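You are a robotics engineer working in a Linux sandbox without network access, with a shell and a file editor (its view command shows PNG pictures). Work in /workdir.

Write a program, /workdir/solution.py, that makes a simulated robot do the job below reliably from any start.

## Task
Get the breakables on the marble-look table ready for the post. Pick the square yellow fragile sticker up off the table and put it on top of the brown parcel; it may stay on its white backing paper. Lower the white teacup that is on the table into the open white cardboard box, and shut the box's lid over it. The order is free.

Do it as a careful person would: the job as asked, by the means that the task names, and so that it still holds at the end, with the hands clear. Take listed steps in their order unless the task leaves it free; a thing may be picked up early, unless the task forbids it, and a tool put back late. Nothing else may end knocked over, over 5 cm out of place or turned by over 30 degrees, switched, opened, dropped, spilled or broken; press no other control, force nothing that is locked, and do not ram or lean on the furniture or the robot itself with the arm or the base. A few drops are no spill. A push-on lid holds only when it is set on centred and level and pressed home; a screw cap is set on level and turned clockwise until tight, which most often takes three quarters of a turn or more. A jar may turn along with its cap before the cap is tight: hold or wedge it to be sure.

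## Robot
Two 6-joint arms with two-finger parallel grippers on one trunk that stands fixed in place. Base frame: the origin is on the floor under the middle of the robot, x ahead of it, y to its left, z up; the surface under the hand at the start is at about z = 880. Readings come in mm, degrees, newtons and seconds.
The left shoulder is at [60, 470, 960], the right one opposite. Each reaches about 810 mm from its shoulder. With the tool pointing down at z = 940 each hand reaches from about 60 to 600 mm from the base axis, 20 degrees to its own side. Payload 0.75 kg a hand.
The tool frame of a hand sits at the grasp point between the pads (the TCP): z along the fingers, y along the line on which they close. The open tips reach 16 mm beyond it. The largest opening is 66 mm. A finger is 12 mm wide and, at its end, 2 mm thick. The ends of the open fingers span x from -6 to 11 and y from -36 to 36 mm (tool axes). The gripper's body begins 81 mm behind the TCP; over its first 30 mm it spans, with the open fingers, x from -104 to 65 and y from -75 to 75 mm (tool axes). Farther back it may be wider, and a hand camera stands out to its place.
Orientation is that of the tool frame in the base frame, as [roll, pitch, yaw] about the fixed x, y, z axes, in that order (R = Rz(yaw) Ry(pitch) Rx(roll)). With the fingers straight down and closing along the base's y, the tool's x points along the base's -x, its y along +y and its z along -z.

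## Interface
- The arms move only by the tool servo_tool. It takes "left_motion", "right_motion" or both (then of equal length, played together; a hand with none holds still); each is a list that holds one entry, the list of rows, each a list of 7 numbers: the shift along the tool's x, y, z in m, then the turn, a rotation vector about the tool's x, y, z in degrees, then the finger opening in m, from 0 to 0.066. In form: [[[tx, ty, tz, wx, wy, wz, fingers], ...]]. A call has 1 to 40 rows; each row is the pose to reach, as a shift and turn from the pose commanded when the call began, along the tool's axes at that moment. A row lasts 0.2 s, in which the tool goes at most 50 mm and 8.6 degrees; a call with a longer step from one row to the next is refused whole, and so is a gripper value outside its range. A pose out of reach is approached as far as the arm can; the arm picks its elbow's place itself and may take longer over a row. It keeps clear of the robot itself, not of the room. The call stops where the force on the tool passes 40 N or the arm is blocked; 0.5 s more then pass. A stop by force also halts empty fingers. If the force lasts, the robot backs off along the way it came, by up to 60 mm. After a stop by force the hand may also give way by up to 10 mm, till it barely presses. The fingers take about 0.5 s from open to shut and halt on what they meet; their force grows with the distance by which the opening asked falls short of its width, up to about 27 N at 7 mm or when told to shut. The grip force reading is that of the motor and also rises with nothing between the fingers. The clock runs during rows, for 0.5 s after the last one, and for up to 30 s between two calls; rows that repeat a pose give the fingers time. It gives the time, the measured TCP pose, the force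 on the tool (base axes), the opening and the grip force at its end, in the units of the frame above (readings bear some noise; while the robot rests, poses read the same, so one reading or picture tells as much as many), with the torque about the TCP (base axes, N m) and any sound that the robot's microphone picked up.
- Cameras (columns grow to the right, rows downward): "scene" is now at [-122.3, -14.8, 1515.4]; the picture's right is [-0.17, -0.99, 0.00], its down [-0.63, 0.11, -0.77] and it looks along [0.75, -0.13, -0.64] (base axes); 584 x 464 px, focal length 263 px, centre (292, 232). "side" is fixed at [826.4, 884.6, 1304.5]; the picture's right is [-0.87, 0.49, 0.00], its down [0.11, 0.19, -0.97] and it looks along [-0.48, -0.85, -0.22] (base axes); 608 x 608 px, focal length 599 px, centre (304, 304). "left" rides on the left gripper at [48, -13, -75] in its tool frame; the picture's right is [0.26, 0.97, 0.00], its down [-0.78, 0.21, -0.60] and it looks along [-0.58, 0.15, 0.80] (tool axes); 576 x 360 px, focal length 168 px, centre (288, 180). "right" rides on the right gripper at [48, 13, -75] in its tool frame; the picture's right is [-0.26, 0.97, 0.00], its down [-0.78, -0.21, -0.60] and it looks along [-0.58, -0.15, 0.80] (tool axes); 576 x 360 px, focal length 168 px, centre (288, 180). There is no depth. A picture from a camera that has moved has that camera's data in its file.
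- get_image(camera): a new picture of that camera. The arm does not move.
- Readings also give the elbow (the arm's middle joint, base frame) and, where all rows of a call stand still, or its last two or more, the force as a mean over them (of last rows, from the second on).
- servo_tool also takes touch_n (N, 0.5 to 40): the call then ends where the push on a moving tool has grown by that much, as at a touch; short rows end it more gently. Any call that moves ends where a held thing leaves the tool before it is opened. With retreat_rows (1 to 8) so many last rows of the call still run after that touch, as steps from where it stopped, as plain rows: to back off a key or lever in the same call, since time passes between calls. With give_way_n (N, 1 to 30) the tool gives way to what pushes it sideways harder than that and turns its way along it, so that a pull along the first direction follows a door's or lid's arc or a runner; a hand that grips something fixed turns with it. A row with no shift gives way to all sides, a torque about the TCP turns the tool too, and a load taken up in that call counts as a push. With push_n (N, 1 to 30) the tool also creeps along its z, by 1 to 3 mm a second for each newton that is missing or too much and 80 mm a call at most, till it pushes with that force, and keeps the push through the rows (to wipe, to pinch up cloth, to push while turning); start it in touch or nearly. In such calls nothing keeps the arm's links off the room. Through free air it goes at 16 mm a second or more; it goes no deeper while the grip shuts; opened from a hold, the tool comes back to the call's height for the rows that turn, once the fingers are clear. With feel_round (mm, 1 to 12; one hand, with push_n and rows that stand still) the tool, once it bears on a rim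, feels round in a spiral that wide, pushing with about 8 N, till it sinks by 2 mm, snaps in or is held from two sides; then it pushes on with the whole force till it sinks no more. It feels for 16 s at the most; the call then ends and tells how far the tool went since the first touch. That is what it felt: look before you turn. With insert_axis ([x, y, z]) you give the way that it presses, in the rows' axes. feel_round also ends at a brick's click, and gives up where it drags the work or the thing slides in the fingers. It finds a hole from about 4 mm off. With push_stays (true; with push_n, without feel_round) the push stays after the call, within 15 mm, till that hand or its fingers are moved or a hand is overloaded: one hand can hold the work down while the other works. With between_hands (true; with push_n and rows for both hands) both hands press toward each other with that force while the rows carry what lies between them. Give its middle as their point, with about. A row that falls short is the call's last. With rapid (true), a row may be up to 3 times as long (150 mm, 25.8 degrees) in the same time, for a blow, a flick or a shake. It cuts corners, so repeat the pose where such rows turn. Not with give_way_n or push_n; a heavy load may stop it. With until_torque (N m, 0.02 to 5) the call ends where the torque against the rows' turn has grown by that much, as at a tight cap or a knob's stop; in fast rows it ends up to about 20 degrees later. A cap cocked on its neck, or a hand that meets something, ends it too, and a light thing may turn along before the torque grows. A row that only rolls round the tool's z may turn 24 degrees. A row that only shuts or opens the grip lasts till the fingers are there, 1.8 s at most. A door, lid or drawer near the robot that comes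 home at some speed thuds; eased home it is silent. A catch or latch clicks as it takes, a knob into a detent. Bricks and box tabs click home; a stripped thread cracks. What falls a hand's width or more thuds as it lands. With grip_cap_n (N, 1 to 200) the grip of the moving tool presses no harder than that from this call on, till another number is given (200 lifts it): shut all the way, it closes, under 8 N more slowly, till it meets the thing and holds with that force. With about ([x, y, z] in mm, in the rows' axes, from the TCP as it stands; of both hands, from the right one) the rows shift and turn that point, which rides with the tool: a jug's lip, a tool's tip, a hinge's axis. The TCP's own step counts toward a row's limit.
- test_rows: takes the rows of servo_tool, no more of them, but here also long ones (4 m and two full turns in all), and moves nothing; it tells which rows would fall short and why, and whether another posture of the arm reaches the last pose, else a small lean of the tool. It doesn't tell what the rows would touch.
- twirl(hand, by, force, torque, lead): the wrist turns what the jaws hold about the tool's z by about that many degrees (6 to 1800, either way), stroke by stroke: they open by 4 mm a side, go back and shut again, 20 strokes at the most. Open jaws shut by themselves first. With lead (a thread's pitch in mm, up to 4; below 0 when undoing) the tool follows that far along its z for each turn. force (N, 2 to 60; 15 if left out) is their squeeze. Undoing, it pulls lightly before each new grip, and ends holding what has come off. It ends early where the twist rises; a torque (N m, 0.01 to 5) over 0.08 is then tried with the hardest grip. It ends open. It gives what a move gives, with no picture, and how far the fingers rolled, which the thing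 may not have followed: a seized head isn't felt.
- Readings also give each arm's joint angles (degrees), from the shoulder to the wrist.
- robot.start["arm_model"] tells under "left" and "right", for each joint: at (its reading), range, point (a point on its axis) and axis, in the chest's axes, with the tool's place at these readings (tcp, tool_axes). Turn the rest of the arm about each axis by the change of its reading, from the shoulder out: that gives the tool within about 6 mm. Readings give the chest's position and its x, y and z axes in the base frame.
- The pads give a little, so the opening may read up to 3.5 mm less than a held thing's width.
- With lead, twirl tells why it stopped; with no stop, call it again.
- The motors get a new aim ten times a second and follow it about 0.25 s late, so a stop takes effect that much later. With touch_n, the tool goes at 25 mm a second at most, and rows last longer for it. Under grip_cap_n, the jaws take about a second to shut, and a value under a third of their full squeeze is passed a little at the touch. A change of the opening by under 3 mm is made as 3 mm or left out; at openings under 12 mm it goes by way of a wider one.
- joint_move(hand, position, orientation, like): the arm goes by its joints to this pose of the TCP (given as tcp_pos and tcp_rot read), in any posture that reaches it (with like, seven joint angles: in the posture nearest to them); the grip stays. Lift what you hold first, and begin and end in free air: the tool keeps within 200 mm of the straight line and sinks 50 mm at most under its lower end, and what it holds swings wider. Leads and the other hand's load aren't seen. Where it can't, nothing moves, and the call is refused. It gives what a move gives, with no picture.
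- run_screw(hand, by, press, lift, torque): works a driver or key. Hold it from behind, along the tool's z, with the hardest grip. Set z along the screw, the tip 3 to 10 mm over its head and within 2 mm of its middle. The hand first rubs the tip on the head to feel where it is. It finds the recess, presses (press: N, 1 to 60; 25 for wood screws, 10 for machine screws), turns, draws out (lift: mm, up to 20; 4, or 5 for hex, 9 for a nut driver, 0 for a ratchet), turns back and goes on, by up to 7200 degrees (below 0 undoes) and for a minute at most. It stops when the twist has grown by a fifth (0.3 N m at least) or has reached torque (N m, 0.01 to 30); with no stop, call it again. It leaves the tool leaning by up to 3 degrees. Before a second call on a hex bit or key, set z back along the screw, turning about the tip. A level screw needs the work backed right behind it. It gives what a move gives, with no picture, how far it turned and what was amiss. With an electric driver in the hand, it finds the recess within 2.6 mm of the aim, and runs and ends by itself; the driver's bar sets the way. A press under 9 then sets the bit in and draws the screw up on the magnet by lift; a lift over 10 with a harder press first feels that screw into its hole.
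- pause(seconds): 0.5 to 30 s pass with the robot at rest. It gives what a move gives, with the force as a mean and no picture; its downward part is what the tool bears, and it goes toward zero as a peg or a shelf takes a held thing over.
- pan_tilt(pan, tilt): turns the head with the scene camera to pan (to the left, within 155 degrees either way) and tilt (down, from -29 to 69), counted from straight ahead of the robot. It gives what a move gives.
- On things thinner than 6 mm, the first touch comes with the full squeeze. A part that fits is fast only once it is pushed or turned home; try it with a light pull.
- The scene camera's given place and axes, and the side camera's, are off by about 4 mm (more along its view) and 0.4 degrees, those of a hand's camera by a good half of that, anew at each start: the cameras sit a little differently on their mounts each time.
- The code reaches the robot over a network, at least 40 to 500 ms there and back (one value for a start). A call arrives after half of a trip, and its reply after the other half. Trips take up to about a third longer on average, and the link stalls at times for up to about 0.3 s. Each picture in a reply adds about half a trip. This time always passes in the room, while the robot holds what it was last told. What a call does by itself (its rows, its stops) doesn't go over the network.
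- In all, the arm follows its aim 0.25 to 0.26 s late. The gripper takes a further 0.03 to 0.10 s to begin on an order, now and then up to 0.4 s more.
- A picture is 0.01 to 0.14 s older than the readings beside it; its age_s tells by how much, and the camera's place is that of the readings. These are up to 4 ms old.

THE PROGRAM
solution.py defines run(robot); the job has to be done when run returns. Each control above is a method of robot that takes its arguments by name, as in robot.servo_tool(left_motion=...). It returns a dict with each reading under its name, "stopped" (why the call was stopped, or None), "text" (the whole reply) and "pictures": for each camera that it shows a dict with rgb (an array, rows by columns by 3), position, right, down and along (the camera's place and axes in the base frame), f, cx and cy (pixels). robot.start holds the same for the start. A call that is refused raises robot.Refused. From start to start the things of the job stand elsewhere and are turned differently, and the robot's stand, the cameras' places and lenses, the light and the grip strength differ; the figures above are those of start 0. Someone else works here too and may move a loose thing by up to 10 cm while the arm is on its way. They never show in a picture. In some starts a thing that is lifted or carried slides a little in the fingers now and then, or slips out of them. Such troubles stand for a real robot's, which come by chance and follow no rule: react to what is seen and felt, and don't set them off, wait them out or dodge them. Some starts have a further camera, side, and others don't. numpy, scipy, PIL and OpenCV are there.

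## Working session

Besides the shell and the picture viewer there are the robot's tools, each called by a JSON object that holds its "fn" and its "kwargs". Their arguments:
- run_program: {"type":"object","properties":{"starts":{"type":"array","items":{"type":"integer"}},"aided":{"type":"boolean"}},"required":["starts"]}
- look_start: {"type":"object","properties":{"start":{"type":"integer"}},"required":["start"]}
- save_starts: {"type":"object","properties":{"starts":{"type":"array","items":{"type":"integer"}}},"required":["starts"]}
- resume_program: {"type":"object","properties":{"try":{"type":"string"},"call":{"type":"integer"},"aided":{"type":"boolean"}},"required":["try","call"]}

Start 0 reads:
t: 0.0
left_tcp_pos: [300.7, 470.6, 1192.2]
left_tcp_rot: [-180.0, -0.4, -180.0]
left_force: [-0.2, -0.2, -0.4]
left_torque: [0.0, -0.01, -0.03]
left_width: 65.9
left_grasp_force: 0.1
left_joint angles: [-0.2, -16.7, 0.0, 81.5, 0.0, 115.7, -0.2]
left_elbow: [31.0, 470.2, 1264.1]
right_tcp_pos: [270.5, -319.6, 1196.5]
right_tcp_rot: [-179.7, -0.2, -180.0]
right_force: [0.4, -0.4, 0.0]
right_torque: [-0.05, 0.06, 0.01]
right_width: 65.9
right_grasp_force: 0.0
right_joint angles: [35.6, -13.1, 0.0, 77.3, -0.1, 116.2, 35.5]
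right_elbow: [52.1, -475.9, 1265.8]
chest position: [-0.2, 0.2, 959.9]
chest axes: [[1.0, 0.0, 0.0], [0.0, 1.0, 0.0], [0.0, 0.0, 1.0]]
head pan, tilt: [-9.9, 40.0]
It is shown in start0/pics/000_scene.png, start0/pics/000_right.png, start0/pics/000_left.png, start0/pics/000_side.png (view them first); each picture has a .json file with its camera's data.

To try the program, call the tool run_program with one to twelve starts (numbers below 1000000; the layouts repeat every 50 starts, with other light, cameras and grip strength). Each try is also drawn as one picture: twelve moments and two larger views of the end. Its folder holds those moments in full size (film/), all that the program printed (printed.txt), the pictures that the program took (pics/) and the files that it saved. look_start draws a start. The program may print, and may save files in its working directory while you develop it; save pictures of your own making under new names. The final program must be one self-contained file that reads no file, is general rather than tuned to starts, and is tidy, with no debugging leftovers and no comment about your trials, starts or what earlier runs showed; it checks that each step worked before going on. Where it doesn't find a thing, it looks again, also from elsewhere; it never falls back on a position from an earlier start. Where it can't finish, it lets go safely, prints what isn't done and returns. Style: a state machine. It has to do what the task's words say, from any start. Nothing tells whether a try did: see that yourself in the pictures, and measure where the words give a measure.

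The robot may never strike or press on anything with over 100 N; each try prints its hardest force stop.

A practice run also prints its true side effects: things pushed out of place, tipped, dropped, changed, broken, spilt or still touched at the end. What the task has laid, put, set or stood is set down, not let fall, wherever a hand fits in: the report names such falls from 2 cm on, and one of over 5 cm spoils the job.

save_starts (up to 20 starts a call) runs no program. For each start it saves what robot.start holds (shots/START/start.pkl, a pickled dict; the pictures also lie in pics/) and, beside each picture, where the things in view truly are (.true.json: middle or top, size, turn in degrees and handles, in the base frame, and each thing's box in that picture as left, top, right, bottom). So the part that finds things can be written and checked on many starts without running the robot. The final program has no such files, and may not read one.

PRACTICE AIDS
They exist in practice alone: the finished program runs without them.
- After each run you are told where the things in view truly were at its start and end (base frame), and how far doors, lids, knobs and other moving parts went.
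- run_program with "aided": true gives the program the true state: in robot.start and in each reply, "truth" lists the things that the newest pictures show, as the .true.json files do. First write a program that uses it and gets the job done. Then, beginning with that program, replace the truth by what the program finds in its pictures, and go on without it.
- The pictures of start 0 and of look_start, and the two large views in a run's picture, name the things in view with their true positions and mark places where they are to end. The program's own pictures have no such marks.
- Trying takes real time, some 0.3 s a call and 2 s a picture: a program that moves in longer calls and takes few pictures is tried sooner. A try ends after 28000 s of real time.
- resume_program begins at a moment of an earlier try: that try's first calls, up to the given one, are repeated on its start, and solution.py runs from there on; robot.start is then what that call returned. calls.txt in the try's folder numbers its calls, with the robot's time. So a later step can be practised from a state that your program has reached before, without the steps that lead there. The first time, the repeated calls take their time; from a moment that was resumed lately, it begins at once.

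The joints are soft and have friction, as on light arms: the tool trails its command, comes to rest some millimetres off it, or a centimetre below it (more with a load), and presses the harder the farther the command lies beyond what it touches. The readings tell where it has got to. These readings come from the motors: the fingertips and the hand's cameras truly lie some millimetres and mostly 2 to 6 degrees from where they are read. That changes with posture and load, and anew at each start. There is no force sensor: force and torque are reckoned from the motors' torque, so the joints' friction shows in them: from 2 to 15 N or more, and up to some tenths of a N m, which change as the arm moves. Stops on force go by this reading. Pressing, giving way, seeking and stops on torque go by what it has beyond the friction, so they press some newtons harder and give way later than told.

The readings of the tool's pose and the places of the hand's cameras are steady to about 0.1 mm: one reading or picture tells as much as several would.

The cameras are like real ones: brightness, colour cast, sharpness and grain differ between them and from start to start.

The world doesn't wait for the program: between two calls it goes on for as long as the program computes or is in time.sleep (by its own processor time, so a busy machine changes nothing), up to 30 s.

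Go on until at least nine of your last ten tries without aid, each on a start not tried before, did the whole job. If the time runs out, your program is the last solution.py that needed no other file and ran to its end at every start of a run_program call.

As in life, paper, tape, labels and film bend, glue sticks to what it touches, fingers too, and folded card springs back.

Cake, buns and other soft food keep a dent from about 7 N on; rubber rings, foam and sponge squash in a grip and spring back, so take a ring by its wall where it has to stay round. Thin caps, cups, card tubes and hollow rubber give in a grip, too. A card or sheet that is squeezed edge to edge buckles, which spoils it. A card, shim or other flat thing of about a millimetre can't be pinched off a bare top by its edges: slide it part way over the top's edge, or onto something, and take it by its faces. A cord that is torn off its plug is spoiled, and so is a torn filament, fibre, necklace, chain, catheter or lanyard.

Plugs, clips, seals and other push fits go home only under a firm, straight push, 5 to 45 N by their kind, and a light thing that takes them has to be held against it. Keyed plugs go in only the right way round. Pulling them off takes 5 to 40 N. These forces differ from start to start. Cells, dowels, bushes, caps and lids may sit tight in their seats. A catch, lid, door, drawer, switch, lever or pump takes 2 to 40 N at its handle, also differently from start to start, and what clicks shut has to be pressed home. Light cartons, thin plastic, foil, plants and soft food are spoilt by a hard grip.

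```bash
cd /workdir; ls -laR . | head -50; cat start0/pics/*.json; nproc; free -g; python3 -c "import cv2, scipy, numpy; print(cv2.__version__, scipy.__version__, numpy.__version__)"; pip list 2>/dev/null
```

```text
.:
total 16
drwxr-xr-x  4 agent agent 4096 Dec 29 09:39 .
drwxr-xr-x 22 root  root  4096 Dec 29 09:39 ..
drwxr-xr-x  2 agent agent 4096 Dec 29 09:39 pics
drwxr-xr-x  3 agent agent 4096 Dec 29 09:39 start0

./pics:
total 8
drwxr-xr-x 2 agent agent 4096 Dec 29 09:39 .
drwxr-xr-x 4 agent agent 4096 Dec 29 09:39 ..

./start0:
total 12
drwxr-xr-x 3 agent agent 4096 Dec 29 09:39 .
drwxr-xr-x 4 agent agent 4096 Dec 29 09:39 ..
drwxr-xr-x 2 agent agent 4096 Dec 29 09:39 pics

./start0/pics:
total 1440
drwxr-xr-x 2 agent agent   4096 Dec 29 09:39 .
drwxr-xr-x 3 agent agent   4096 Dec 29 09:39 ..
-rw-r--r-- 1 agent agent    195 Jan  1  1970 000_left.json
-rw-r--r-- 1 agent agent 261793 Jan  1  1970 000_left.png
-rw-r--r-- 1 agent agent    198 Jan  1  1970 000_right.json
-rw-r--r-- 1 agent agent 234055 Jan  1  1970 000_right.png
-rw-r--r-- 1 agent agent    198 Jan  1  1970 000_scene.json
-rw-r--r-- 1 agent agent 410712 Jan  1  1970 000_scene.png
-rw-r--r-- 1 agent agent    194 Jan  1  1970 000_side.json
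-rw-r--r-- 1 agent agent 532671 Jan  1  1970 000_side.png
{"position": [254.6, 458.7, 1267.6], "right": [-0.2569, 0.9664, 0.0006], "down": [0.7795, 0.2069, 0.5912], "along": [0.5713, 0.1524, -0.8065], "f": 168.4, "cx": 288.0, "cy": 180.0, "age_s": 0.04}{"position": [224.5, -306.7, 1271.0], "right": [0.2548, 0.967, -0.0061], "down": [0.7775, -0.2011, 0.5958], "along": [0.5749, -0.1565, -0.8031], "f": 168.4, "cx": 288.0, "cy": 180.0, "age_s": 0.054}{"position": [-122.3, -14.8, 1515.4], "right": [-0.1722, -0.9851, 0.0], "down": [-0.6338, 0.1108, -0.7655], "along": [0.7541, -0.1318, -0.6434], "f": 262.9, "cx": 292.0, "cy": 232.0, "age_s": 0.029}{"position": [826.4, 884.6, 1304.5], "right": [-0.8732, 0.4874, 0.0], "down": [0.1083, 0.194, -0.975], "along": [-0.4753, -0.8513, -0.2222], "f": 599.3, "cx": 304.0, "cy": 304.0, "age_s": 0.059}2
               total        used        free      shared  buff/cache   available
Mem:               3           0           3           0           0           3
Swap:              0           0           0
4.12.0 1.16.1 2.3.5
```

View /workdir/start0/pics/000_scene.png

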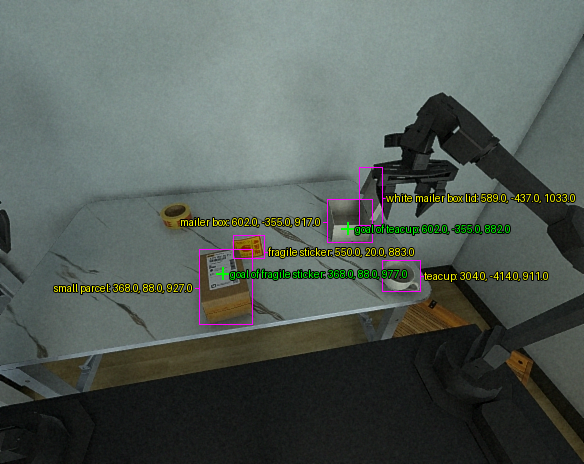

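View /workdir/start0/pics/000_side.png

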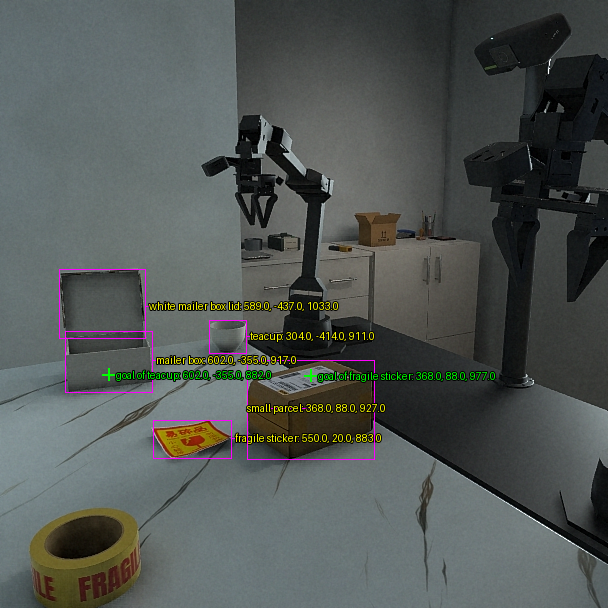

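View /workdir/start0/pics/000_left.png

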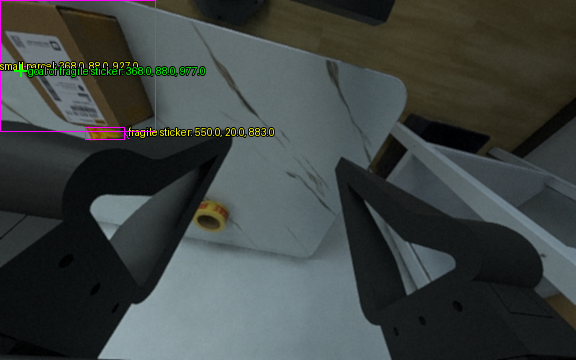

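View /workdir/start0/pics/000_right.png

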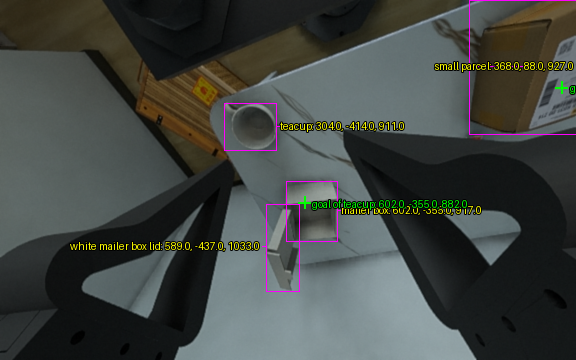

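{"fn": "save_starts", "kwargs": {"starts": [0,1,2,3,4,5,6,7,8,9,10,11,12,13,14,15,16,17,18,19]}}

```text
shots/0: start.pkl, pics/000_scene.true.json, pics/000_right.true.json, pics/000_left.true.json, pics/000_side.true.json
shots/1: start.pkl, pics/000_scene.true.json, pics/000_right.true.json, pics/000_left.true.json, pics/000_side.true.json
shots/2: start.pkl, pics/000_scene.true.json, pics/000_right.true.json, pics/000_left.true.json, pics/000_side.true.json
shots/3: start.pkl, pics/000_scene.true.json, pics/000_right.true.json, pics/000_left.true.json, pics/000_side.true.json
shots/4: start.pkl, pics/000_scene.true.json, pics/000_right.true.json, pics/000_left.true.json, pics/000_side.true.json
shots/5: start.pkl, pics/000_scene.true.json, pics/000_right.true.json, pics/000_left.true.json, pics/000_side.true.json
shots/6: start.pkl, pics/000_scene.true.json, pics/000_right.true.json, pics/000_left.true.json, pics/000_side.true.json
shots/7: start.pkl, pics/000_scene.true.json, pics/000_right.true.json, pics/000_left.true.json, pics/000_side.true.json
shots/8: start.pkl, pics/000_scene.true.json, pics/000_right.true.json, pics/000_left.true.json, pics/000_side.true.json
shots/9: start.pkl, pics/000_scene.true.json, pics/000_right.true.json, pics/000_left.true.json, pics/000_side.true.json
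shots/10: start.pkl, pics/000_scene.true.json, pics/000_right.true.json, pics/000_left.true.json, pics/000_side.true.json
shots/11: start.pkl, pics/000_scene.true.json, pics/000_right.true.json, pics/000_left.true.json, pics/000_side.true.json
shots/12: start.pkl, pics/000_scene.true.json, pics/000_right.true.json, pics/000_left.true.json, pics/000_side.true.json
shots/13: start.pkl, pics/000_scene.true.json, pics/000_right.true.json, pics/000_left.true.json, pics/000_side.true.json
shots/14: start.pkl, pics/000_scene.true.json, pics/000_right.true.json, pics/000_left.true.json, pics/000_side.true.json
shots/15: start.pkl, pics/000_scene.true.json, pics/000_right.true.json, pics/000_left.true.json, pics/000_side.true.json
shots/16: start.pkl, pics/000_scene.true.json, pics/000_right.true.json, pics/000_left.true.json, pics/000_side.true.json
shots/17: start.pkl, pics/000_scene.true.json, pics/000_right.true.json, pics/000_left.true.json, pics/000_side.true.json
shots/18: start.pkl, pics/000_scene.true.json, pics/000_right.true.json, pics/000_left.true.json, pics/000_side.true.json
shots/19: start.pkl, pics/000_scene.true.json, pics/000_right.true.json, pics/000_left.true.json, pics/000_side.true.json
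```

```bash
cd /workdir; ls -R shots/0; for f in shots/0/pics/*.true.json; do echo $f; cat $f; echo; done; python3 -c "
import pickle
d=pickle.load(open('shots/0/start.pkl','rb'))
for k,v in d.items():
    if k=='pictures':
        for c,p in v.items(): print(c,{a:(b if a!='rgb' else b.shape) for a,b in p.items()})
    else: print(k,repr(v))
"
```

```text
shots/0:
pics
start.pkl

shots/0/pics:
000_left.json
000_left.png
000_left.true.json
000_right.json
000_right.png
000_right.true.json
000_scene.json
000_scene.png
000_scene.true.json
000_side.json
000_side.png
000_side.true.json
shots/0/pics/000_left.true.json
{"time_s": 0.0, "things": [{"name": "fragile sticker", "centre": [550.0, 20.0, 883.0], "corners": [[601.0, -27.0, 893.0], [598.0, 71.0, 884.0], [500.0, 66.0, 895.0], [502.0, -31.0, 884.0]], "top_z": 895.0, "own_corners": [[598.0, 71.0, 884.0], [500.0, 66.0, 895.0], [502.0, -31.0, 884.0], [601.0, -27.0, 893.0]], "lies_open": 1.0, "box": [85, 127, 124, 139]}, {"name": "small parcel", "centre": [368.0, 88.0, 927.0], "size": [118.0, 179.0, 94.0], "yaw": -82.0, "tilt": 0, "foot_top_z": [880.0, 974.0], "box": [0, 0, 155, 131]}, {"name": "teacup", "centre": [304.0, -414.0, 911.0], "size": [112.0, 86.0, 62.0], "yaw": -144.0, "tilt": 0, "foot_top_z": [880.0, 942.0], "handles": [[262.0, -445.0, 920.0]]}, {"name": "white mailer box", "top": [602.0, -355.0, 882.0], "size": [154.0, 124.0], "yaw": 171.0}, {"name": "white mailer box lid", "centre": [589.0, -437.0, 1033.0], "handles": [[589.0, -440.0, 1088.0]], "moves": "turns", "axis": [0.99, -0.15, 0.0], "pivot": [592.0, -419.0, 956.0], "now": 105.0, "shut_open": [0.0, 115.0]}, {"name": "mailer box", "centre": [602.0, -355.0, 917.0], "size": [160.0, 130.0, 75.0], "yaw": 171.0, "tilt": 0, "foot_top_z": [880.0, 955.0]}]}
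shots/0/pics/000_right.true.json
{"time_s": 0.0, "things": [{"name": "fragile sticker", "centre": [550.0, 20.0, 883.0], "corners": [[601.0, -27.0, 893.0], [598.0, 71.0, 884.0], [500.0, 66.0, 895.0], [502.0, -31.0, 884.0]], "top_z": 895.0, "own_corners": [[598.0, 71.0, 884.0], [500.0, 66.0, 895.0], [502.0, -31.0, 884.0], [601.0, -27.0, 893.0]], "lies_open": 1.0}, {"name": "small parcel", "centre": [368.0, 88.0, 927.0], "size": [118.0, 179.0, 94.0], "yaw": -82.0, "tilt": 0, "foot_top_z": [880.0, 974.0], "box": [469, 0, 576, 134]}, {"name": "teacup", "centre": [304.0, -414.0, 911.0], "size": [112.0, 86.0, 62.0], "yaw": -144.0, "tilt": 0, "foot_top_z": [880.0, 942.0], "handles": [[262.0, -445.0, 920.0]], "box": [224, 103, 276, 150]}, {"name": "white mailer box", "top": [602.0, -355.0, 882.0], "size": [154.0, 124.0], "yaw": 171.0}, {"name": "white mailer box lid", "centre": [589.0, -437.0, 1033.0], "handles": [[589.0, -440.0, 1088.0]], "moves": "turns", "axis": [0.99, -0.15, 0.0], "pivot": [592.0, -419.0, 956.0], "now": 105.0, "shut_open": [0.0, 115.0], "box": [266, 204, 299, 291]}, {"name": "mailer box", "centre": [602.0, -355.0, 917.0], "size": [160.0, 130.0, 75.0], "yaw": 171.0, "tilt": 0, "foot_top_z": [880.0, 955.0], "box": [286, 181, 337, 241]}]}
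shots/0/pics/000_scene.true.json
{"time_s": 0.0, "things": [{"name": "fragile sticker", "centre": [550.0, 20.0, 883.0], "corners": [[601.0, -27.0, 893.0], [598.0, 71.0, 884.0], [500.0, 66.0, 895.0], [502.0, -31.0, 884.0]], "top_z": 895.0, "own_corners": [[598.0, 71.0, 884.0], [500.0, 66.0, 895.0], [502.0, -31.0, 884.0], [601.0, -27.0, 893.0]], "lies_open": 1.0, "box": [233, 235, 264, 258]}, {"name": "small parcel", "centre": [368.0, 88.0, 927.0], "size": [118.0, 179.0, 94.0], "yaw": -82.0, "tilt": 0, "foot_top_z": [880.0, 974.0], "box": [199, 249, 252, 324]}, {"name": "teacup", "centre": [304.0, -414.0, 911.0], "size": [112.0, 86.0, 62.0], "yaw": -144.0, "tilt": 0, "foot_top_z": [880.0, 942.0], "handles": [[262.0, -445.0, 920.0]], "box": [382, 260, 420, 291]}, {"name": "white mailer box", "top": [602.0, -355.0, 882.0], "size": [154.0, 124.0], "yaw": 171.0}, {"name": "white mailer box lid", "centre": [589.0, -437.0, 1033.0], "handles": [[589.0, -440.0, 1088.0]], "moves": "turns", "axis": [0.99, -0.15, 0.0], "pivot": [592.0, -419.0, 956.0], "now": 105.0, "shut_open": [0.0, 115.0], "box": [359, 167, 382, 225]}, {"name": "mailer box", "centre": [602.0, -355.0, 917.0], "size": [160.0, 130.0, 75.0], "yaw": 171.0, "tilt": 0, "foot_top_z": [880.0, 955.0], "box": [327, 199, 372, 242]}]}
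shots/0/pics/000_side.true.json
{"time_s": 0.0, "things": [{"name": "fragile sticker", "centre": [550.0, 20.0, 883.0], "corners": [[601.0, -27.0, 893.0], [598.0, 71.0, 884.0], [500.0, 66.0, 895.0], [502.0, -31.0, 884.0]], "top_z": 895.0, "own_corners": [[598.0, 71.0, 884.0], [500.0, 66.0, 895.0], [502.0, -31.0, 884.0], [601.0, -27.0, 893.0]], "lies_open": 1.0, "box": [153, 420, 231, 458]}, {"name": "small parcel", "centre": [368.0, 88.0, 927.0], "size": [118.0, 179.0, 94.0], "yaw": -82.0, "tilt": 0, "foot_top_z": [880.0, 974.0], "box": [247, 360, 374, 459]}, {"name": "teacup", "centre": [304.0, -414.0, 911.0], "size": [112.0, 86.0, 62.0], "yaw": -144.0, "tilt": 0, "foot_top_z": [880.0, 942.0], "handles": [[262.0, -445.0, 920.0]], "box": [209, 320, 246, 353]}, {"name": "white mailer box", "top": [602.0, -355.0, 882.0], "size": [154.0, 124.0], "yaw": 171.0}, {"name": "white mailer box lid", "centre": [589.0, -437.0, 1033.0], "handles": [[589.0, -440.0, 1088.0]], "moves": "turns", "axis": [0.99, -0.15, 0.0], "pivot": [592.0, -419.0, 956.0], "now": 105.0, "shut_open": [0.0, 115.0], "box": [59, 269, 145, 338]}, {"name": "mailer box", "centre": [602.0, -355.0, 917.0], "size": [160.0, 130.0, 75.0], "yaw": 171.0, "tilt": 0, "foot_top_z": [880.0, 955.0], "box": [65, 331, 152, 392]}]}
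stopped None
text 't: 0.0\nleft_tcp_pos: [300.7, 470.6, 1192.2]\nleft_tcp_rot: [-180.0, -0.4, -180.0]\nleft_force: [-0.2, -0.2, -0.4]\nleft_torque: [0.0, -0.01, -0.03]\nleft_width: 65.9\nleft_grasp_force: 0.1\nleft_joint angles: [-0.2, -16.7, 0.0, 81.5, 0.0, 115.7, -0.2]\nleft_elbow: [31.0, 470.2, 1264.1]\nright_tcp_pos: [270.5, -319.6, 1196.5]\nright_tcp_rot: [-179.7, -0.2, -180.0]\nright_force: [0.4, -0.4, 0.0]\nright_torque: [-0.05, 0.06, 0.01]\nright_width: 65.9\nright_grasp_force: 0.0\nright_joint angles: [35.6, -13.1, 0.0, 77.3, -0.1, 116.2, 35.5]\nright_elbow: [52.1, -475.9, 1265.8]\nchest position: [-0.2, 0.2, 959.9]\nchest axes: [[1.0, 0.0, 0.0], [0.0, 1.0, 0.0], [0.0, 0.0, 1.0]]\nhead pan, tilt: [-9.9, 40.0]'
t 0.0
left_tcp_pos [300.7, 470.6, 1192.2]
left_tcp_rot [-180.0, -0.4, -180.0]
left_force [-0.2, -0.2, -0.4]
left_torque [0.0, -0.01, -0.03]
left_width 65.9
left_grasp_force 0.1
left_joint angles [-0.2, -16.7, 0.0, 81.5, 0.0, 115.7, -0.2]
left_elbow [31.0, 470.2, 1264.1]
right_tcp_pos [270.5, -319.6, 1196.5]
right_tcp_rot [-179.7, -0.2, -180.0]
right_force [0.4, -0.4, 0.0]
right_torque [-0.05, 0.06, 0.01]
right_width 65.9
right_grasp_force 0.0
right_joint angles [35.6, -13.1, 0.0, 77.3, -0.1, 116.2, 35.5]
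right_elbow [52.1, -475.9, 1265.8]
chest position [-0.2, 0.2, 959.9]
chest axes [[1.0, 0.0, 0.0], [0.0, 1.0, 0.0], [0.0, 0.0, 1.0]]
head pan, tilt [-9.9, 40.0]
scene {'position': array([-122.3,  -14.8, 1515.4]), 'right': array([-0.1722, -0.9851,  0.    ]), 'down': array([-0.6338,  0.1108, -0.7655]), 'along': array([ 0.7541, -0.1318, -0.6434]), 'f': 262.9, 'cx': 292.0, 'cy': 232.0, 'age_s': 0.029, 'rgb': (464, 584, 3)}
right {'position': array([ 224.5, -306.7, 1271. ]), 'right': array([ 0.2548,  0.967 , -0.0061]), 'down': array([ 0.7775, -0.2011,  0.5958]), 'along': array([ 0.5749, -0.1565, -0.8031]), 'f': 168.4, 'cx': 288.0, 'cy': 180.0, 'age_s': 0.054, 'rgb': (360, 576, 3)}
left {'position': array([ 254.6,  458.7, 1267.6]), 'right': array([-2.569e-01,  9.664e-01,  6.000e-04]), 'down': array([0.7795, 0.2069, 0.5912]), 'along': array([ 0.5713,  0.1524, -0.8065]), 'f': 168.4, 'cx': 288.0, 'cy': 180.0, 'age_s': 0.04, 'rgb': (360, 576, 3)}
side {'position': array([ 826.4,  884.6, 1304.5]), 'right': array([-0.8732,  0.4874,  0.    ]), 'down': array([ 0.1083,  0.194 , -0.975 ]), 'along': array([-0.4753, -0.8513, -0.2222]), 'f': 599.3, 'cx': 304.0, 'cy': 304.0, 'age_s': 0.059, 'rgb': (608, 608, 3)}
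arm_model {'left': {'at': [-0.17, -16.69, 0.0, 81.53, 0.04, 115.65, -0.19], 'range': [[-175.0, 175.0], [-104.0, 70.0], [0.0, 0.0], [2.0, 178.0], [-175.0, 175.0], [-105.0, 126.0], [-175.0, 175.0]], 'point': [[60.0, 470.0, -48.0], [60.0, 470.0, 0.0], [60.0, 470.0, 0.0], [30.9, 469.9, 304.5], [211.9, 470.5, 389.5], [302.4, 470.7, 432.0], [301.5, 470.7, 327.3]], 'axis': [[0.0, 0.0, -1.0], [-0.003, 1.0, 0.0], [0.0, 0.0, 0.0], [-0.003, 1.0, 0.0], [-0.9051, -0.0027, -0.4251], [-0.0027, 1.0, -0.0006], [0.0086, 0.0006, 1.0]], 'slides': [False, False, False, False, False, False, False], 'tcp': [300.8, 470.6, 232.3], 'tool_axes': [[-1.0, -0.0003, 0.0078], [-0.0003, 1.0, -0.0006], [-0.0078, -0.0006, -1.0]]}, 'right': {'at': [35.57, -13.13, 0.0, 77.29, -0.08, 116.22, 35.47], 'range': [[-175.0, 175.0], [-104.0, 70.0], [0.0, 0.0], [2.0, 178.0], [-175.0, 175.0], [-105.0, 126.0], [-175.0, 175.0]], 'point': [[60.0, -470.0, -48.1], [60.0, -470.0, 0.0], [60.0, -470.0, 0.0], [51.8, -475.9, 305.7], [198.2, -371.2, 392.8], [271.4, -318.8, 436.4], [270.9, -319.3, 331.7]], 'axis': [[0.0, 0.0, 1.0], [-0.5817, 0.8134, 0.0], [0.0, 0.0, 0.0], [-0.5817, 0.8134, 0.0], [0.7321, 0.5236, 0.4358], [-0.5812, 0.8137, -0.0012], [-0.0048, -0.0049, -1.0]], 'slides': [False, False, False, False, False, False, False], 'tcp': [270.5, -319.8, 236.7], 'tool_axes': [[-1.0, -0.0005, 0.004], [-0.0005, 1.0, -0.0049], [-0.004, -0.0049, -1.0]]}}
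```

{"fn": "save_starts", "kwargs": {"starts": [20,21,22,23,24,25,26,27,28,29,30,31,32,33,34,35,36,37,38,39]}}

```text
shots/20: start.pkl, pics/000_scene.true.json, pics/000_right.true.json, pics/000_left.true.json, pics/000_side.true.json
shots/21: start.pkl, pics/000_scene.true.json, pics/000_right.true.json, pics/000_left.true.json, pics/000_side.true.json
shots/22: start.pkl, pics/000_scene.true.json, pics/000_right.true.json, pics/000_left.true.json, pics/000_side.true.json
shots/23: start.pkl, pics/000_scene.true.json, pics/000_right.true.json, pics/000_left.true.json, pics/000_side.true.json
shots/24: start.pkl, pics/000_scene.true.json, pics/000_right.true.json, pics/000_left.true.json, pics/000_side.true.json
shots/25: start.pkl, pics/000_scene.true.json, pics/000_right.true.json, pics/000_left.true.json, pics/000_side.true.json
shots/26: start.pkl, pics/000_scene.true.json, pics/000_right.true.json, pics/000_left.true.json, pics/000_side.true.json
shots/27: start.pkl, pics/000_scene.true.json, pics/000_right.true.json, pics/000_left.true.json, pics/000_side.true.json
shots/28: start.pkl, pics/000_scene.true.json, pics/000_right.true.json, pics/000_left.true.json, pics/000_side.true.json
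shots/29: start.pkl, pics/000_scene.true.json, pics/000_right.true.json, pics/000_left.true.json, pics/000_side.true.json
shots/30: start.pkl, pics/000_scene.true.json, pics/000_right.true.json, pics/000_left.true.json, pics/000_side.true.json
shots/31: start.pkl, pics/000_scene.true.json, pics/000_right.true.json, pics/000_left.true.json, pics/000_side.true.json
shots/32: start.pkl, pics/000_scene.true.json, pics/000_right.true.json, pics/000_left.true.json, pics/000_side.true.json
shots/33: start.pkl, pics/000_scene.true.json, pics/000_right.true.json, pics/000_left.true.json, pics/000_side.true.json
shots/34: start.pkl, pics/000_scene.true.json, pics/000_right.true.json, pics/000_left.true.json, pics/000_side.true.json
shots/35: start.pkl, pics/000_scene.true.json, pics/000_right.true.json, pics/000_left.true.json, pics/000_side.true.json
shots/36: start.pkl, pics/000_scene.true.json, pics/000_right.true.json, pics/000_left.true.json, pics/000_side.true.json
shots/37: start.pkl, pics/000_scene.true.json, pics/000_right.true.json, pics/000_left.true.json, pics/000_side.true.json
shots/38: start.pkl, pics/000_scene.true.json, pics/000_right.true.json, pics/000_left.true.json, pics/000_side.true.json
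shots/39: start.pkl, pics/000_scene.true.json, pics/000_right.true.json, pics/000_left.true.json, pics/000_side.true.json
```

```bash
cd /workdir; cat > summ.py <<'E'
import pickle, json, glob, os, numpy as np
for s in sorted(int(x) for x in os.listdir('shots')):
    d=pickle.load(open(f'shots/{s}/start.pkl','rb'))
    T={}
    for f in glob.glob(f'shots/{s}/pics/*.true.json'):
        for t in json.load(open(f))['things']: T[t['name']]=t
    st=T.get('fragile sticker');p=T.get('small parcel');c=T.get('teacup');b=T.get('mailer box');l=T.get('white mailer box lid')
    print(s,list(d['pictures']), 'head',d['head pan, tilt'], 'L',d['left_tcp_pos'],'R',d['right_tcp_pos'],d['chest position'], 'f',[round(q['f']) for q in d['pictures'].values()], [k for k in T if k not in('fragile sticker','small parcel','teacup','mailer box','white mailer box lid','white mailer box')])
    print('   st',st['centre'],st['own_corners'])
    print('   par',p['centre'],p['size'],p['yaw'],'cup',c['centre'],c['size'],c['yaw'],c['foot_top_z'])
    print('   box',b['centre'],b['size'],b['yaw'],'lid',l['pivot'],l['now'],l['shut_open'],l['handles'])
E
python3 summ.py
```

```text
0 ['scene', 'right', 'left', 'side'] head [-9.9, 40.0] L [300.7, 470.6, 1192.2] R [270.5, -319.6, 1196.5] [-0.2, 0.2, 959.9] f [263, 168, 168, 599] []
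   st [550.0, 20.0, 883.0] [[598.0, 71.0, 884.0], [500.0, 66.0, 895.0], [502.0, -31.0, 884.0], [601.0, -27.0, 893.0]]
   par [368.0, 88.0, 927.0] [118.0, 179.0, 94.0] -82.0 cup [304.0, -414.0, 911.0] [112.0, 86.0, 62.0] -144.0 [880.0, 942.0]
   box [602.0, -355.0, 917.0] [160.0, 130.0, 75.0] 171.0 lid [592.0, -419.0, 956.0] 105.0 [0.0, 115.0] [[589.0, -440.0, 1088.0]]
1 ['scene', 'right', 'left', 'side'] head [-4.9, 45.1] L [301.1, 470.1, 1191.6] R [286.6, -208.5, 1195.2] [0.0, 0.3, 960.1] f [302, 168, 168, 744] ['roll of warning tape', 'white backing paper']
   st [500.0, 20.0, 883.0] [[548.0, 71.0, 884.0], [450.0, 66.0, 895.0], [452.0, -31.0, 884.0], [551.0, -27.0, 893.0]]
   par [367.0, 208.0, 927.0] [118.0, 179.0, 94.0] 2.0 cup [310.0, -310.0, 911.0] [112.0, 86.0, 62.0] 109.0 [880.0, 942.0]
   box [340.0, -107.0, 917.0] [160.0, 130.0, 75.0] 136.0 lid [295.0, -154.0, 956.0] 105.0 [0.0, 115.0] [[280.0, -170.0, 1088.0]]
2 ['scene', 'right', 'left', 'side'] head [-6.4, 53.2] L [300.8, 470.2, 1193.6] R [281.9, -408.7, 1197.2] [-0.1, -0.0, 960.1] f [236, 168, 168, 835] []
   st [500.0, -30.0, 883.0] [[548.0, 21.0, 884.0], [450.0, 16.0, 895.0], [452.0, -81.0, 884.0], [551.0, -77.0, 893.0]]
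   par [446.0, -169.0, 927.0] [118.0, 179.0, 94.0] -73.0 cup [267.0, -344.0, 911.0] [112.0, 86.0, 62.0] 32.0 [880.0, 942.0]
   box [573.0, -469.0, 917.0] [160.0, 130.0, 75.0] 5.0 lid [567.0, -404.0, 956.0] 105.0 [0.0, 115.0] [[565.0, -383.0, 1088.0]]
3 ['scene', 'right', 'left', 'side'] head [2.8, 47.2] L [301.1, 470.0, 1190.3] R [295.2, -195.2, 1195.6] [-0.0, 0.1, 959.9] f [300, 168, 168, 623] []
   st [550.0, 170.0, 883.0] [[598.0, 221.0, 884.0], [500.0, 216.0, 895.0], [502.0, 118.0, 884.0], [601.0, 123.0, 893.0]]
   par [390.0, 202.0, 927.0] [118.0, 179.0, 94.0] 96.0 cup [339.0, -209.0, 911.0] [112.0, 86.0, 62.0] 74.0 [880.0, 942.0]
   box [517.0, -284.0, 917.0] [160.0, 130.0, 75.0] -70.0 lid [578.0, -262.0, 956.0] 105.0 [0.0, 115.0] [[598.0, -254.0, 1088.0]]
4 ['scene', 'right', 'left', 'side'] head [-6.5, 46.3] L [301.1, 469.6, 1193.5] R [274.6, -316.3, 1196.2] [0.1, -0.1, 960.0] f [234, 168, 168, 691] []
   st [550.0, 20.0, 883.0] [[598.0, 71.0, 884.0], [500.0, 66.0, 895.0], [502.0, -32.0, 884.0], [601.0, -27.0, 893.0]]
   par [389.0, 98.0, 927.0] [118.0, 179.0, 94.0] -159.0 cup [307.0, -373.0, 911.0] [112.0, 86.0, 62.0] 170.0 [880.0, 942.0]
   box [542.0, -324.0, 917.0] [160.0, 130.0, 75.0] 134.0 lid [495.0, -369.0, 956.0] 105.0 [0.0, 115.0] [[480.0, -384.0, 1088.0]]
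5 ['scene', 'right', 'left', 'side'] head [12.6, 46.7] L [300.0, 189.5, 1195.7] R [300.4, -469.6, 1158.1] [0.1, 0.0, 960.0] f [261, 168, 168, 835] ['white backing paper']
   st [500.0, 220.0, 883.0] [[548.0, 271.0, 884.0], [450.0, 266.0, 895.0], [452.0, 169.0, 884.0], [551.0, 173.0, 893.0]]
   par [305.0, 327.0, 927.0] [118.0, 179.0, 94.0] -137.0 cup [268.0, -207.0, 911.0] [112.0, 86.0, 62.0] -68.0 [880.0, 942.0]
   box [409.0, -24.0, 917.0] [160.0, 130.0, 75.0] -114.0 lid [468.0, -50.0, 956.0] 105.0 [0.0, 115.0] [[488.0, -59.0, 1088.0]]
6 ['scene', 'right', 'left', 'side'] head [-15.1, 35.3] L [300.3, 470.0, 1158.3] R [297.0, -294.9, 1222.8] [0.2, -0.2, 960.0] f [283, 168, 168, 835] []
   st [550.0, 20.0, 883.0] [[598.0, 71.0, 884.0], [500.0, 66.0, 895.0], [502.0, -32.0, 884.0], [601.0, -27.0, 893.0]]
   par [408.0, -30.0, 927.0] [118.0, 179.0, 94.0] -159.0 cup [368.0, -424.0, 911.0] [112.0, 86.0, 62.0] -178.0 [880.0, 942.0]Traceback (most recent call last):
  File "/workdir/summ.py", line 11, in <module>
    print('   box',b['centre'],b['size'],b['yaw'],'lid',l['pivot'],l['now'],l['shut_open'],l['handles'])
                   ~^^^^^^^^^^
TypeError: 'NoneType' object is not subscriptable
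```

```bash
cd /workdir; cat > summ.py <<'E'
import pickle, json, glob, os, numpy as np
for s in sorted(int(x) for x in os.listdir('shots')):
    d=pickle.load(open(f'shots/{s}/start.pkl','rb'))
    T={}
    for f in glob.glob(f'shots/{s}/pics/*.true.json'):
        for t in json.load(open(f))['things']: T[t['name']]=t
    from collections import defaultdict
    E=defaultdict(lambda:None)
    st=T.get('fragile sticker',E);p=T.get('small parcel',E);c=T.get('teacup',E);b=T.get('mailer box',T.get('white mailer box',E));l=T.get('white mailer box lid',E)
    I=lambda v: None if v is None else np.array(v).astype(int).tolist()
    print(s,len(d['pictures']), 'head',d['head pan, tilt'], 'L',I(d['left_tcp_pos']),'R',I(d['right_tcp_pos']), 'f',[round(q['f']) for q in d['pictures'].values()], [k for k in T if k not in('fragile sticker','small parcel','teacup','mailer box','white mailer box lid','white mailer box')])
    print('   st',I(st['centre']),I(st['own_corners'][0]),'par',I(p['centre']),p['yaw'],'cup',I(c['centre']),c['yaw'],'box',I(b.get('centre',b.get('top'))),b['yaw'],'lid',I(l['pivot']),l['now'])
E
python3 summ.py
```

```text
0 4 head [-9.9, 40.0] L [300, 470, 1192] R [270, -319, 1196] f [263, 168, 168, 599] []
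   st [550, 20, 883] [598, 71, 884] par [368, 88, 927] -82.0 cup [304, -414, 911] -144.0 box [602, -355, 917] 171.0 lid [592, -419, 956] 105.0
1 4 head [-4.9, 45.1] L [301, 470, 1191] R [286, -208, 1195] f [302, 168, 168, 744] ['roll of warning tape', 'white backing paper']
   st [500, 20, 883] [548, 71, 884] par [367, 208, 927] 2.0 cup [310, -310, 911] 109.0 box [340, -107, 917] 136.0 lid [295, -154, 956] 105.0
2 4 head [-6.4, 53.2] L [300, 470, 1193] R [281, -408, 1197] f [236, 168, 168, 835] []
   st [500, -30, 883] [548, 21, 884] par [446, -169, 927] -73.0 cup [267, -344, 911] 32.0 box [573, -469, 917] 5.0 lid [567, -404, 956] 105.0
3 4 head [2.8, 47.2] L [301, 470, 1190] R [295, -195, 1195] f [300, 168, 168, 623] []
   st [550, 170, 883] [598, 221, 884] par [390, 202, 927] 96.0 cup [339, -209, 911] 74.0 box [517, -284, 917] -70.0 lid [578, -262, 956] 105.0
4 4 head [-6.5, 46.3] L [301, 469, 1193] R [274, -316, 1196] f [234, 168, 168, 691] []
   st [550, 20, 883] [598, 71, 884] par [389, 98, 927] -159.0 cup [307, -373, 911] 170.0 box [542, -324, 917] 134.0 lid [495, -369, 956] 105.0
5 4 head [12.6, 46.7] L [300, 189, 1195] R [300, -469, 1158] f [261, 168, 168, 835] ['white backing paper']
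   st [500, 220, 883] [548, 271, 884] par [305, 327, 927] -137.0 cup [268, -207, 911] -68.0 box [409, -24, 917] -114.0 lid [468, -50, 956] 105.0
6 4 head [-15.1, 35.3] L [300, 470, 1158] R [297, -294, 1222] f [283, 168, 168, 835] []
   st [550, 20, 883] [598, 71, 884] par [408, -30, 927] -159.0 cup [368, -424, 911] -178.0 box [636, -252, 882] 22.0 lid [612, -192, 956] 105.0
7 4 head [-0.3, 42.9] L [300, 470, 1192] R [294, -195, 1195] f [298, 168, 168, 763] []
   st [500, 70, 883] [548, 121, 884] par [450, 275, 927] 85.0 cup [301, -147, 911] -175.0 box [504, -251, 917] 165.0 lid [487, -314, 956] 105.0
8 4 head [-13.4, 44.3] L [300, 470, 1194] R [286, -208, 1196] f [218, 168, 168, 743] ['white backing paper']
   st [500, 20, 883] [548, 71, 884] par [295, 150, 927] 179.0 cup [362, -330, 911] -162.0 box [547, -227, 917] 135.0 lid [501, -273, 956] 105.0
9 4 head [-7.1, 40.1] L [300, 469, 1193] R [270, -229, 1195] f [287, 168, 168, 644] ['white backing paper']
   st [500, -30, 883] [548, 21, 884] par [424, 135, 927] -125.0 cup [282, -360, 911] 69.0 box [504, -232, 917] -26.0 lid [532, -173, 956] 105.0
10 4 head [-13.2, 46.2] L [300, 469, 1192] R [277, -220, 1195] f [302, 168, 168, 835] []
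   st [500, 20, 883] [548, 71, 884] par [335, 83, 927] 171.0 cup [287, -407, 911] 46.0 box [458, -191, 917] -86.0 lid [523, -187, 956] 105.0
11 4 head [-18.0, 49.8] L [300, 469, 1191] R [264, -235, 1196] f [224, 168, 168, 539] []
   st [500, 20, 883] [548, 71, 884] par [303, 19, 927] 92.0 cup [303, -369, 911] -144.0 box [609, -332, 882] -64.0 lid [667, -303, 956] 105.0
12 4 head [4.7, 49.4] L [300, 470, 1158] R [300, -470, 1158] f [300, 168, 168, 763] []
   st [500, 120, 883] [548, 171, 884] par [392, 313, 927] -110.0 cup [273, -261, 911] 75.0 box None None lid [458, -78, 956] 105.0
13 4 head [-10.7, 45.0] L [300, 470, 1193] R [297, -193, 1195] f [219, 168, 168, 835] ['roll of warning tape']
   st [500, 70, 883] [548, 121, 884] par [283, 135, 927] 73.0 cup [269, -296, 911] 88.0 box [392, -85, 917] 22.0 lid [368, -25, 956] 105.0
14 4 head [-15.4, 39.6] L [300, 469, 1193] R [277, -313, 1196] f [230, 168, 168, 683] []
   st [500, -30, 883] [548, 21, 884] par [319, -136, 927] 105.0 cup [323, -375, 911] 169.0 box [547, -484, 917] 3.0 lid [543, -419, 956] 105.0
15 4 head [5.2, 40.9] L [300, 470, 1157] R [300, -469, 1158] f [286, 168, 168, 595] ['white backing paper']
   st [500, 220, 883] [548, 271, 884] par [341, 202, 927] -40.0 cup [263, -233, 911] 81.0 box None None lid [494, -101, 956] 105.0
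16 4 head [-10.7, 47.4] L [300, 470, 1193] R [303, -288, 1195] f [221, 168, 168, 835] []
   st [500, -30, 883] [548, 21, 884] par [294, -62, 927] 121.0 cup [402, -527, 911] -82.0 box [499, -266, 917] -10.0 lid [510, -202, 956] 105.0
17 4 head [-13.2, 37.6] L [300, 470, 1191] R [296, -295, 1196] f [223, 168, 168, 622] []
   st [550, 70, 883] [598, 121, 884] par [329, 28, 927] -144.0 cup [350, -337, 911] 152.0 box [594, -332, 917] -11.0 lid [606, -268, 956] 105.0
18 4 head [-10.7, 45.5] L [300, 469, 1193] R [269, -366, 1196] f [266, 168, 168, 746] []
   st [550, 20, 883] [598, 71, 884] par [326, 14, 927] 11.0 cup [291, -425, 911] 178.0 box [558, -444, 917] 29.0 lid [527, -387, 956] 105.0
19 4 head [-0.9, 47.7] L [300, 470, 1158] R [300, -470, 1158] f [295, 168, 168, 521] []
   st [500, 120, 883] [548, 171, 884] par [306, 161, 927] 31.0 cup [252, -241, 911] 148.0 box [451, -124, 882] -10.0 lid [463, -60, 956] 105.0
20 4 head [-15.1, 48.8] L [300, 470, 1193] R [252, -334, 1197] f [254, 168, 168, 636] []
   st [550, 70, 883] [598, 121, 884] par [404, -76, 927] 108.0 cup [364, -289, 911] 34.0 box [558, -368, 917] -145.0 lid [595, -421, 956] 105.0
21 4 head [6.2, 52.5] L [301, 469, 1193] R [294, -198, 1196] f [230, 168, 168, 835] []
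   st [500, 120, 883] [548, 171, 884] par [275, 102, 927] -86.0 cup [386, -272, 911] 175.0 box [400, -106, 917] -11.0 lid [412, -42, 956] 105.0
22 4 head [-13.9, 45.7] L [300, 469, 1192] R [272, -227, 1195] f [304, 168, 168, 835] []
   st [500, 20, 883] [548, 71, 884] par [348, -39, 927] -11.0 cup [255, -298, 911] 62.0 box [555, -244, 917] 1.0 lid [554, -179, 956] 105.0
23 4 head [-21.7, 49.6] L [300, 470, 1194] R [287, -413, 1197] f [231, 168, 168, 644] []
   st [550, -30, 883] [598, 21, 884] par [427, -176, 927] -67.0 cup [336, -489, 911] -2.0 box [529, -435, 917] -63.0 lid [587, -406, 956] 105.0
24 4 head [19.2, 45.2] L [286, 208, 1195] R [300, -469, 1157] f [252, 168, 168, 680] ['white backing paper']
   st [500, 220, 883] [548, 271, 884] par [324, 371, 927] 18.0 cup [346, -175, 911] 87.0 box [449, 39, 917] 92.0 lid [384, 37, 956] 105.0
25 4 head [-2.9, 51.0] L [301, 469, 1196] R [255, -137, 1194] f [296, 168, 168, 746] []
   st [500, 120, 883] [548, 171, 884] par [284, 103, 927] 36.0 cup [345, -328, 911] 169.0 box [536, -107, 917] 78.0 lid [472, -93, 956] 105.0
26 4 head [2.5, 47.5] L [300, 469, 1193] R [255, -138, 1195] f [304, 168, 168, 835] []
   st [500, 70, 883] [548, 121, 884] par [360, 236, 927] -10.0 cup [349, -146, 911] 85.0 box [503, -178, 917] 63.0 lid [445, -149, 956] 105.0
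27 4 head [-13.3, 40.7] L [300, 470, 1193] R [293, -298, 1196] f [280, 168, 168, 655] []
   st [500, 20, 883] [548, 71, 884] par [332, 27, 927] -88.0 cup [308, -412, 911] 137.0 box [504, -273, 917] -27.0 lid [533, -215, 956] 105.0
28 4 head [-7.3, 37.7] L [300, 470, 1193] R [281, -309, 1197] f [294, 168, 168, 716] []
   st [500, 20, 883] [548, 71, 884] par [332, 178, 927] 179.0 cup [328, -419, 911] -74.0 box [531, -338, 917] -174.0 lid [538, -403, 956] 105.0
29 4 head [20.5, 46.6] L [294, 196, 1196] R [300, -470, 1158] f [256, 168, 168, 835] ['white backing paper']
   st [500, 220, 883] [548, 271, 884] par [299, 170, 927] 81.0 cup [246, -120, 911] 177.0 box [439, -22, 917] 80.0 lid [375, -11, 956] 105.0
30 4 head [1.3, 50.6] L [301, 470, 1193] R [284, -212, 1195] f [263, 168, 168, 805] []
   st [500, 120, 883] [548, 171, 884] par [351, 27, 927] 169.0 cup [247, -270, 911] -10.0 box [535, -214, 917] 106.0 lid [473, -233, 956] 105.0
31 4 head [-18.7, 50.3] L [300, 469, 1193] R [291, -300, 1196] f [225, 168, 168, 710] []
   st [500, -30, 883] [548, 21, 884] par [298, -55, 927] 80.0 cup [331, -485, 911] -94.0 box [533, -455, 917] 12.0 lid [519, -392, 956] 105.0
32 4 head [-15.6, 50.5] L [300, 469, 1193] R [256, -330, 1196] f [279, 168, 168, 674] []
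   st [500, 20, 883] [548, 71, 884] par [256, 72, 927] 11.0 cup [277, -407, 911] -60.0 box [583, -363, 917] 89.0 lid [518, -362, 956] 105.0
33 4 head [-12.8, 55.8] L [301, 469, 1194] R [290, -301, 1196] f [226, 168, 168, 768] []
   st [500, 20, 883] [548, 71, 884] par [317, 100, 927] 63.0 cup [269, -393, 911] -114.0 box [456, -211, 917] 59.0 lid [400, -177, 956] 105.0
34 4 head [-14.0, 45.9] L [301, 469, 1193] R [277, -313, 1196] f [238, 168, 168, 642] []
   st [500, 20, 883] [548, 71, 884] par [297, 38, 927] 64.0 cup [347, -431, 911] 122.0 box [617, -389, 882] 2.0 lid [614, -324, 956] 105.0
35 4 head [-12.2, 43.0] L [300, 469, 1192] R [270, -229, 1196] f [231, 168, 168, 644] []
   st [500, 20, 883] [548, 71, 884] par [292, -76, 927] 150.0 cup [370, -437, 911] -138.0 box [551, -264, 917] -21.0 lid [575, -204, 956] 105.0
36 4 head [-10.9, 50.9] L [301, 470, 1158] R [278, -363, 1224] f [260, 168, 168, 690] []
   st [500, -30, 883] [548, 21, 884] par [325, 136, 927] 34.0 cup [301, -404, 911] -126.0 box [512, -370, 917] -135.0 lid [558, -416, 956] 105.0
37 4 head [-19.3, 44.4] L [300, 470, 1192] R [264, -236, 1195] f [271, 168, 168, 648] ['white backing paper']
   st [500, -30, 883] [548, 21, 884] par [289, -94, 927] 10.0 cup [281, -375, 911] 167.0 box [508, -251, 917] -112.0 lid [568, -276, 956] 105.0
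38 4 head [-4.0, 51.9] L [301, 470, 1191] R [305, -180, 1195] f [246, 168, 168, 643] []
   st [500, 120, 883] [548, 171, 884] par [288, 170, 927] -177.0 cup [274, -122, 911] 43.0 box [597, -186, 917] -47.0 lid [644, -141, 956] 105.0
39 4 head [-8.0, 51.9] L [300, 470, 1191] R [275, -223, 1195] f [282, 168, 168, 649] []
   st [550, 70, 883] [598, 121, 884] par [337, 55, 927] 61.0 cup [323, -370, 911] -71.0 box [559, -305, 917] 100.0 lid [495, -316, 956] 105.0
```

```bash
cd /workdir; mkdir -p tmp; cat > mont.py <<'E'
import sys, cv2, numpy as np
def mont(files,out,cols=3,w=584,labels=None):
    ims=[]
    for i,f in enumerate(files):
        im=cv2.imread(f) if isinstance(f,str) else f
        h=int(round(im.shape[0]*w/im.shape[1]))
        im=cv2.resize(im,(w,h),interpolation=cv2.INTER_CUBIC if w>im.shape[1] else cv2.INTER_AREA)
        if labels: cv2.putText(im,str(labels[i]),(4,16),0,0.5,(0,255,255),1)
        ims.append(im)
    H=max(i.shape[0] for i in ims)
    ims=[cv2.copyMakeBorder(i,0,H-i.shape[0],0,0,0) for i in ims]
    while len(ims)%cols: ims.append(np.zeros_like(ims[0]))
    cv2.imwrite(out,np.vstack([np.hstack(ims[i:i+cols]) for i in range(0,len(ims),cols)]))
if __name__=='__main__':
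    mont(sys.argv[4:],sys.argv[1],int(sys.argv[2]),int(sys.argv[3]),[f[-22:] for f in sys.argv[4:]])
E
python3 mont.py tmp/a.png 3 584 shots/{1,2,3,4,5,6,7,8,9}/pics/000_scene.png; python3 mont.py tmp/b.png 3 608 shots/{1,2,3,4,5,6}/pics/000_side.png; cat shots/1/pics/000_scene.true.json; echo; cat shots/1/pics/000_side.true.json
```

```text
{"time_s": 0.0, "things": [{"name": "fragile sticker", "centre": [500.0, 20.0, 883.0], "corners": [[551.0, -27.0, 893.0], [548.0, 71.0, 884.0], [450.0, 66.0, 895.0], [452.0, -31.0, 884.0]], "top_z": 895.0, "own_corners": [[548.0, 71.0, 884.0], [450.0, 66.0, 895.0], [452.0, -31.0, 884.0], [551.0, -27.0, 893.0]], "lies_open": 1.0, "box": [249, 221, 285, 249]}, {"name": "small parcel", "centre": [367.0, 208.0, 927.0], "size": [118.0, 179.0, 94.0], "yaw": 2.0, "tilt": 0, "foot_top_z": [880.0, 974.0], "box": [142, 234, 229, 301]}, {"name": "teacup", "centre": [310.0, -310.0, 911.0], "size": [112.0, 86.0, 62.0], "yaw": 109.0, "tilt": 0, "foot_top_z": [880.0, 942.0], "handles": [[293.0, -260.0, 920.0]], "box": [383, 252, 428, 289]}, {"name": "white mailer box", "top": [340.0, -107.0, 882.0], "size": [154.0, 124.0], "yaw": 136.0}, {"name": "white mailer box lid", "centre": [283.0, -167.0, 1033.0], "handles": [[280.0, -170.0, 1088.0]], "moves": "turns", "axis": [0.72, -0.69, 0.0], "pivot": [295.0, -154.0, 956.0], "now": 105.0, "shut_open": [0.0, 115.0], "box": [317, 212, 385, 297]}, {"name": "mailer box", "centre": [340.0, -107.0, 917.0], "size": [160.0, 130.0, 75.0], "yaw": 136.0, "tilt": 0, "foot_top_z": [880.0, 955.0], "box": [277, 230, 359, 314]}, {"name": "roll of warning tape", "centre": [628.0, 440.0, 904.0], "size": [105.0, 108.0, 48.0], "yaw": -90.0, "tilt": 0, "foot_top_z": [880.0, 928.0], "box": [107, 193, 150, 228]}, {"name": "white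 backing paper", "centre": [500.0, 20.0, 883.0], "corners": [[553.0, -29.0, 894.0], [550.0, 73.0, 885.0], [448.0, 68.0, 895.0], [450.0, -33.0, 885.0]], "top_z": 895.0, "own_corners": [[550.0, 73.0, 885.0], [448.0, 68.0, 895.0], [450.0, -33.0, 885.0], [553.0, -29.0, 894.0]], "lies_open": 1.0, "box": [248, 221, 286, 250]}]}
{"time_s": 0.0, "things": [{"name": "fragile sticker", "centre": [500.0, 20.0, 883.0], "corners": [[551.0, -27.0, 893.0], [548.0, 71.0, 884.0], [450.0, 66.0, 895.0], [452.0, -31.0, 884.0]], "top_z": 895.0, "own_corners": [[548.0, 71.0, 884.0], [450.0, 66.0, 895.0], [452.0, -31.0, 884.0], [551.0, -27.0, 893.0]], "lies_open": 1.0, "box": [396, 352, 488, 407]}, {"name": "small parcel", "centre": [367.0, 208.0, 927.0], "size": [118.0, 179.0, 94.0], "yaw": 2.0, "tilt": 0, "foot_top_z": [880.0, 974.0], "box": [323, 226, 427, 338]}, {"name": "teacup", "centre": [310.0, -310.0, 911.0], "size": [112.0, 86.0, 62.0], "yaw": 109.0, "tilt": 0, "foot_top_z": [880.0, 942.0], "handles": [[293.0, -260.0, 920.0]], "box": [122, 453, 222, 559]}, {"name": "white mailer box", "top": [340.0, -107.0, 882.0], "size": [154.0, 124.0], "yaw": 136.0}, {"name": "white mailer box lid", "centre": [283.0, -167.0, 1033.0], "handles": [[280.0, -170.0, 1088.0]], "moves": "turns", "axis": [0.72, -0.69, 0.0], "pivot": [295.0, -154.0, 956.0], "now": 105.0, "shut_open": [0.0, 115.0], "box": [164, 235, 274, 416]}, {"name": "mailer box", "centre": [340.0, -107.0, 917.0], "size": [160.0, 130.0, 75.0], "yaw": 136.0, "tilt": 0, "foot_top_z": [880.0, 955.0], "box": [205, 321, 373, 476]}, {"name": "roll of warning tape", "centre": [628.0, 440.0, 904.0], "size": [105.0, 108.0, 48.0], "yaw": -90.0, "tilt": 0, "foot_top_z": [880.0, 928.0], "box": [529, 232, 603, 285]}, {"name": "white backing paper", "centre":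 [500.0, 20.0, 883.0], "corners": [[553.0, -29.0, 894.0], [550.0, 73.0, 885.0], [448.0, 68.0, 895.0], [450.0, -33.0, 885.0]], "top_z": 895.0, "own_corners": [[550.0, 73.0, 885.0], [448.0, 68.0, 895.0], [450.0, -33.0, 885.0], [553.0, -29.0, 894.0]], "lies_open": 1.0, "box": [394, 351, 490, 408]}]}
```

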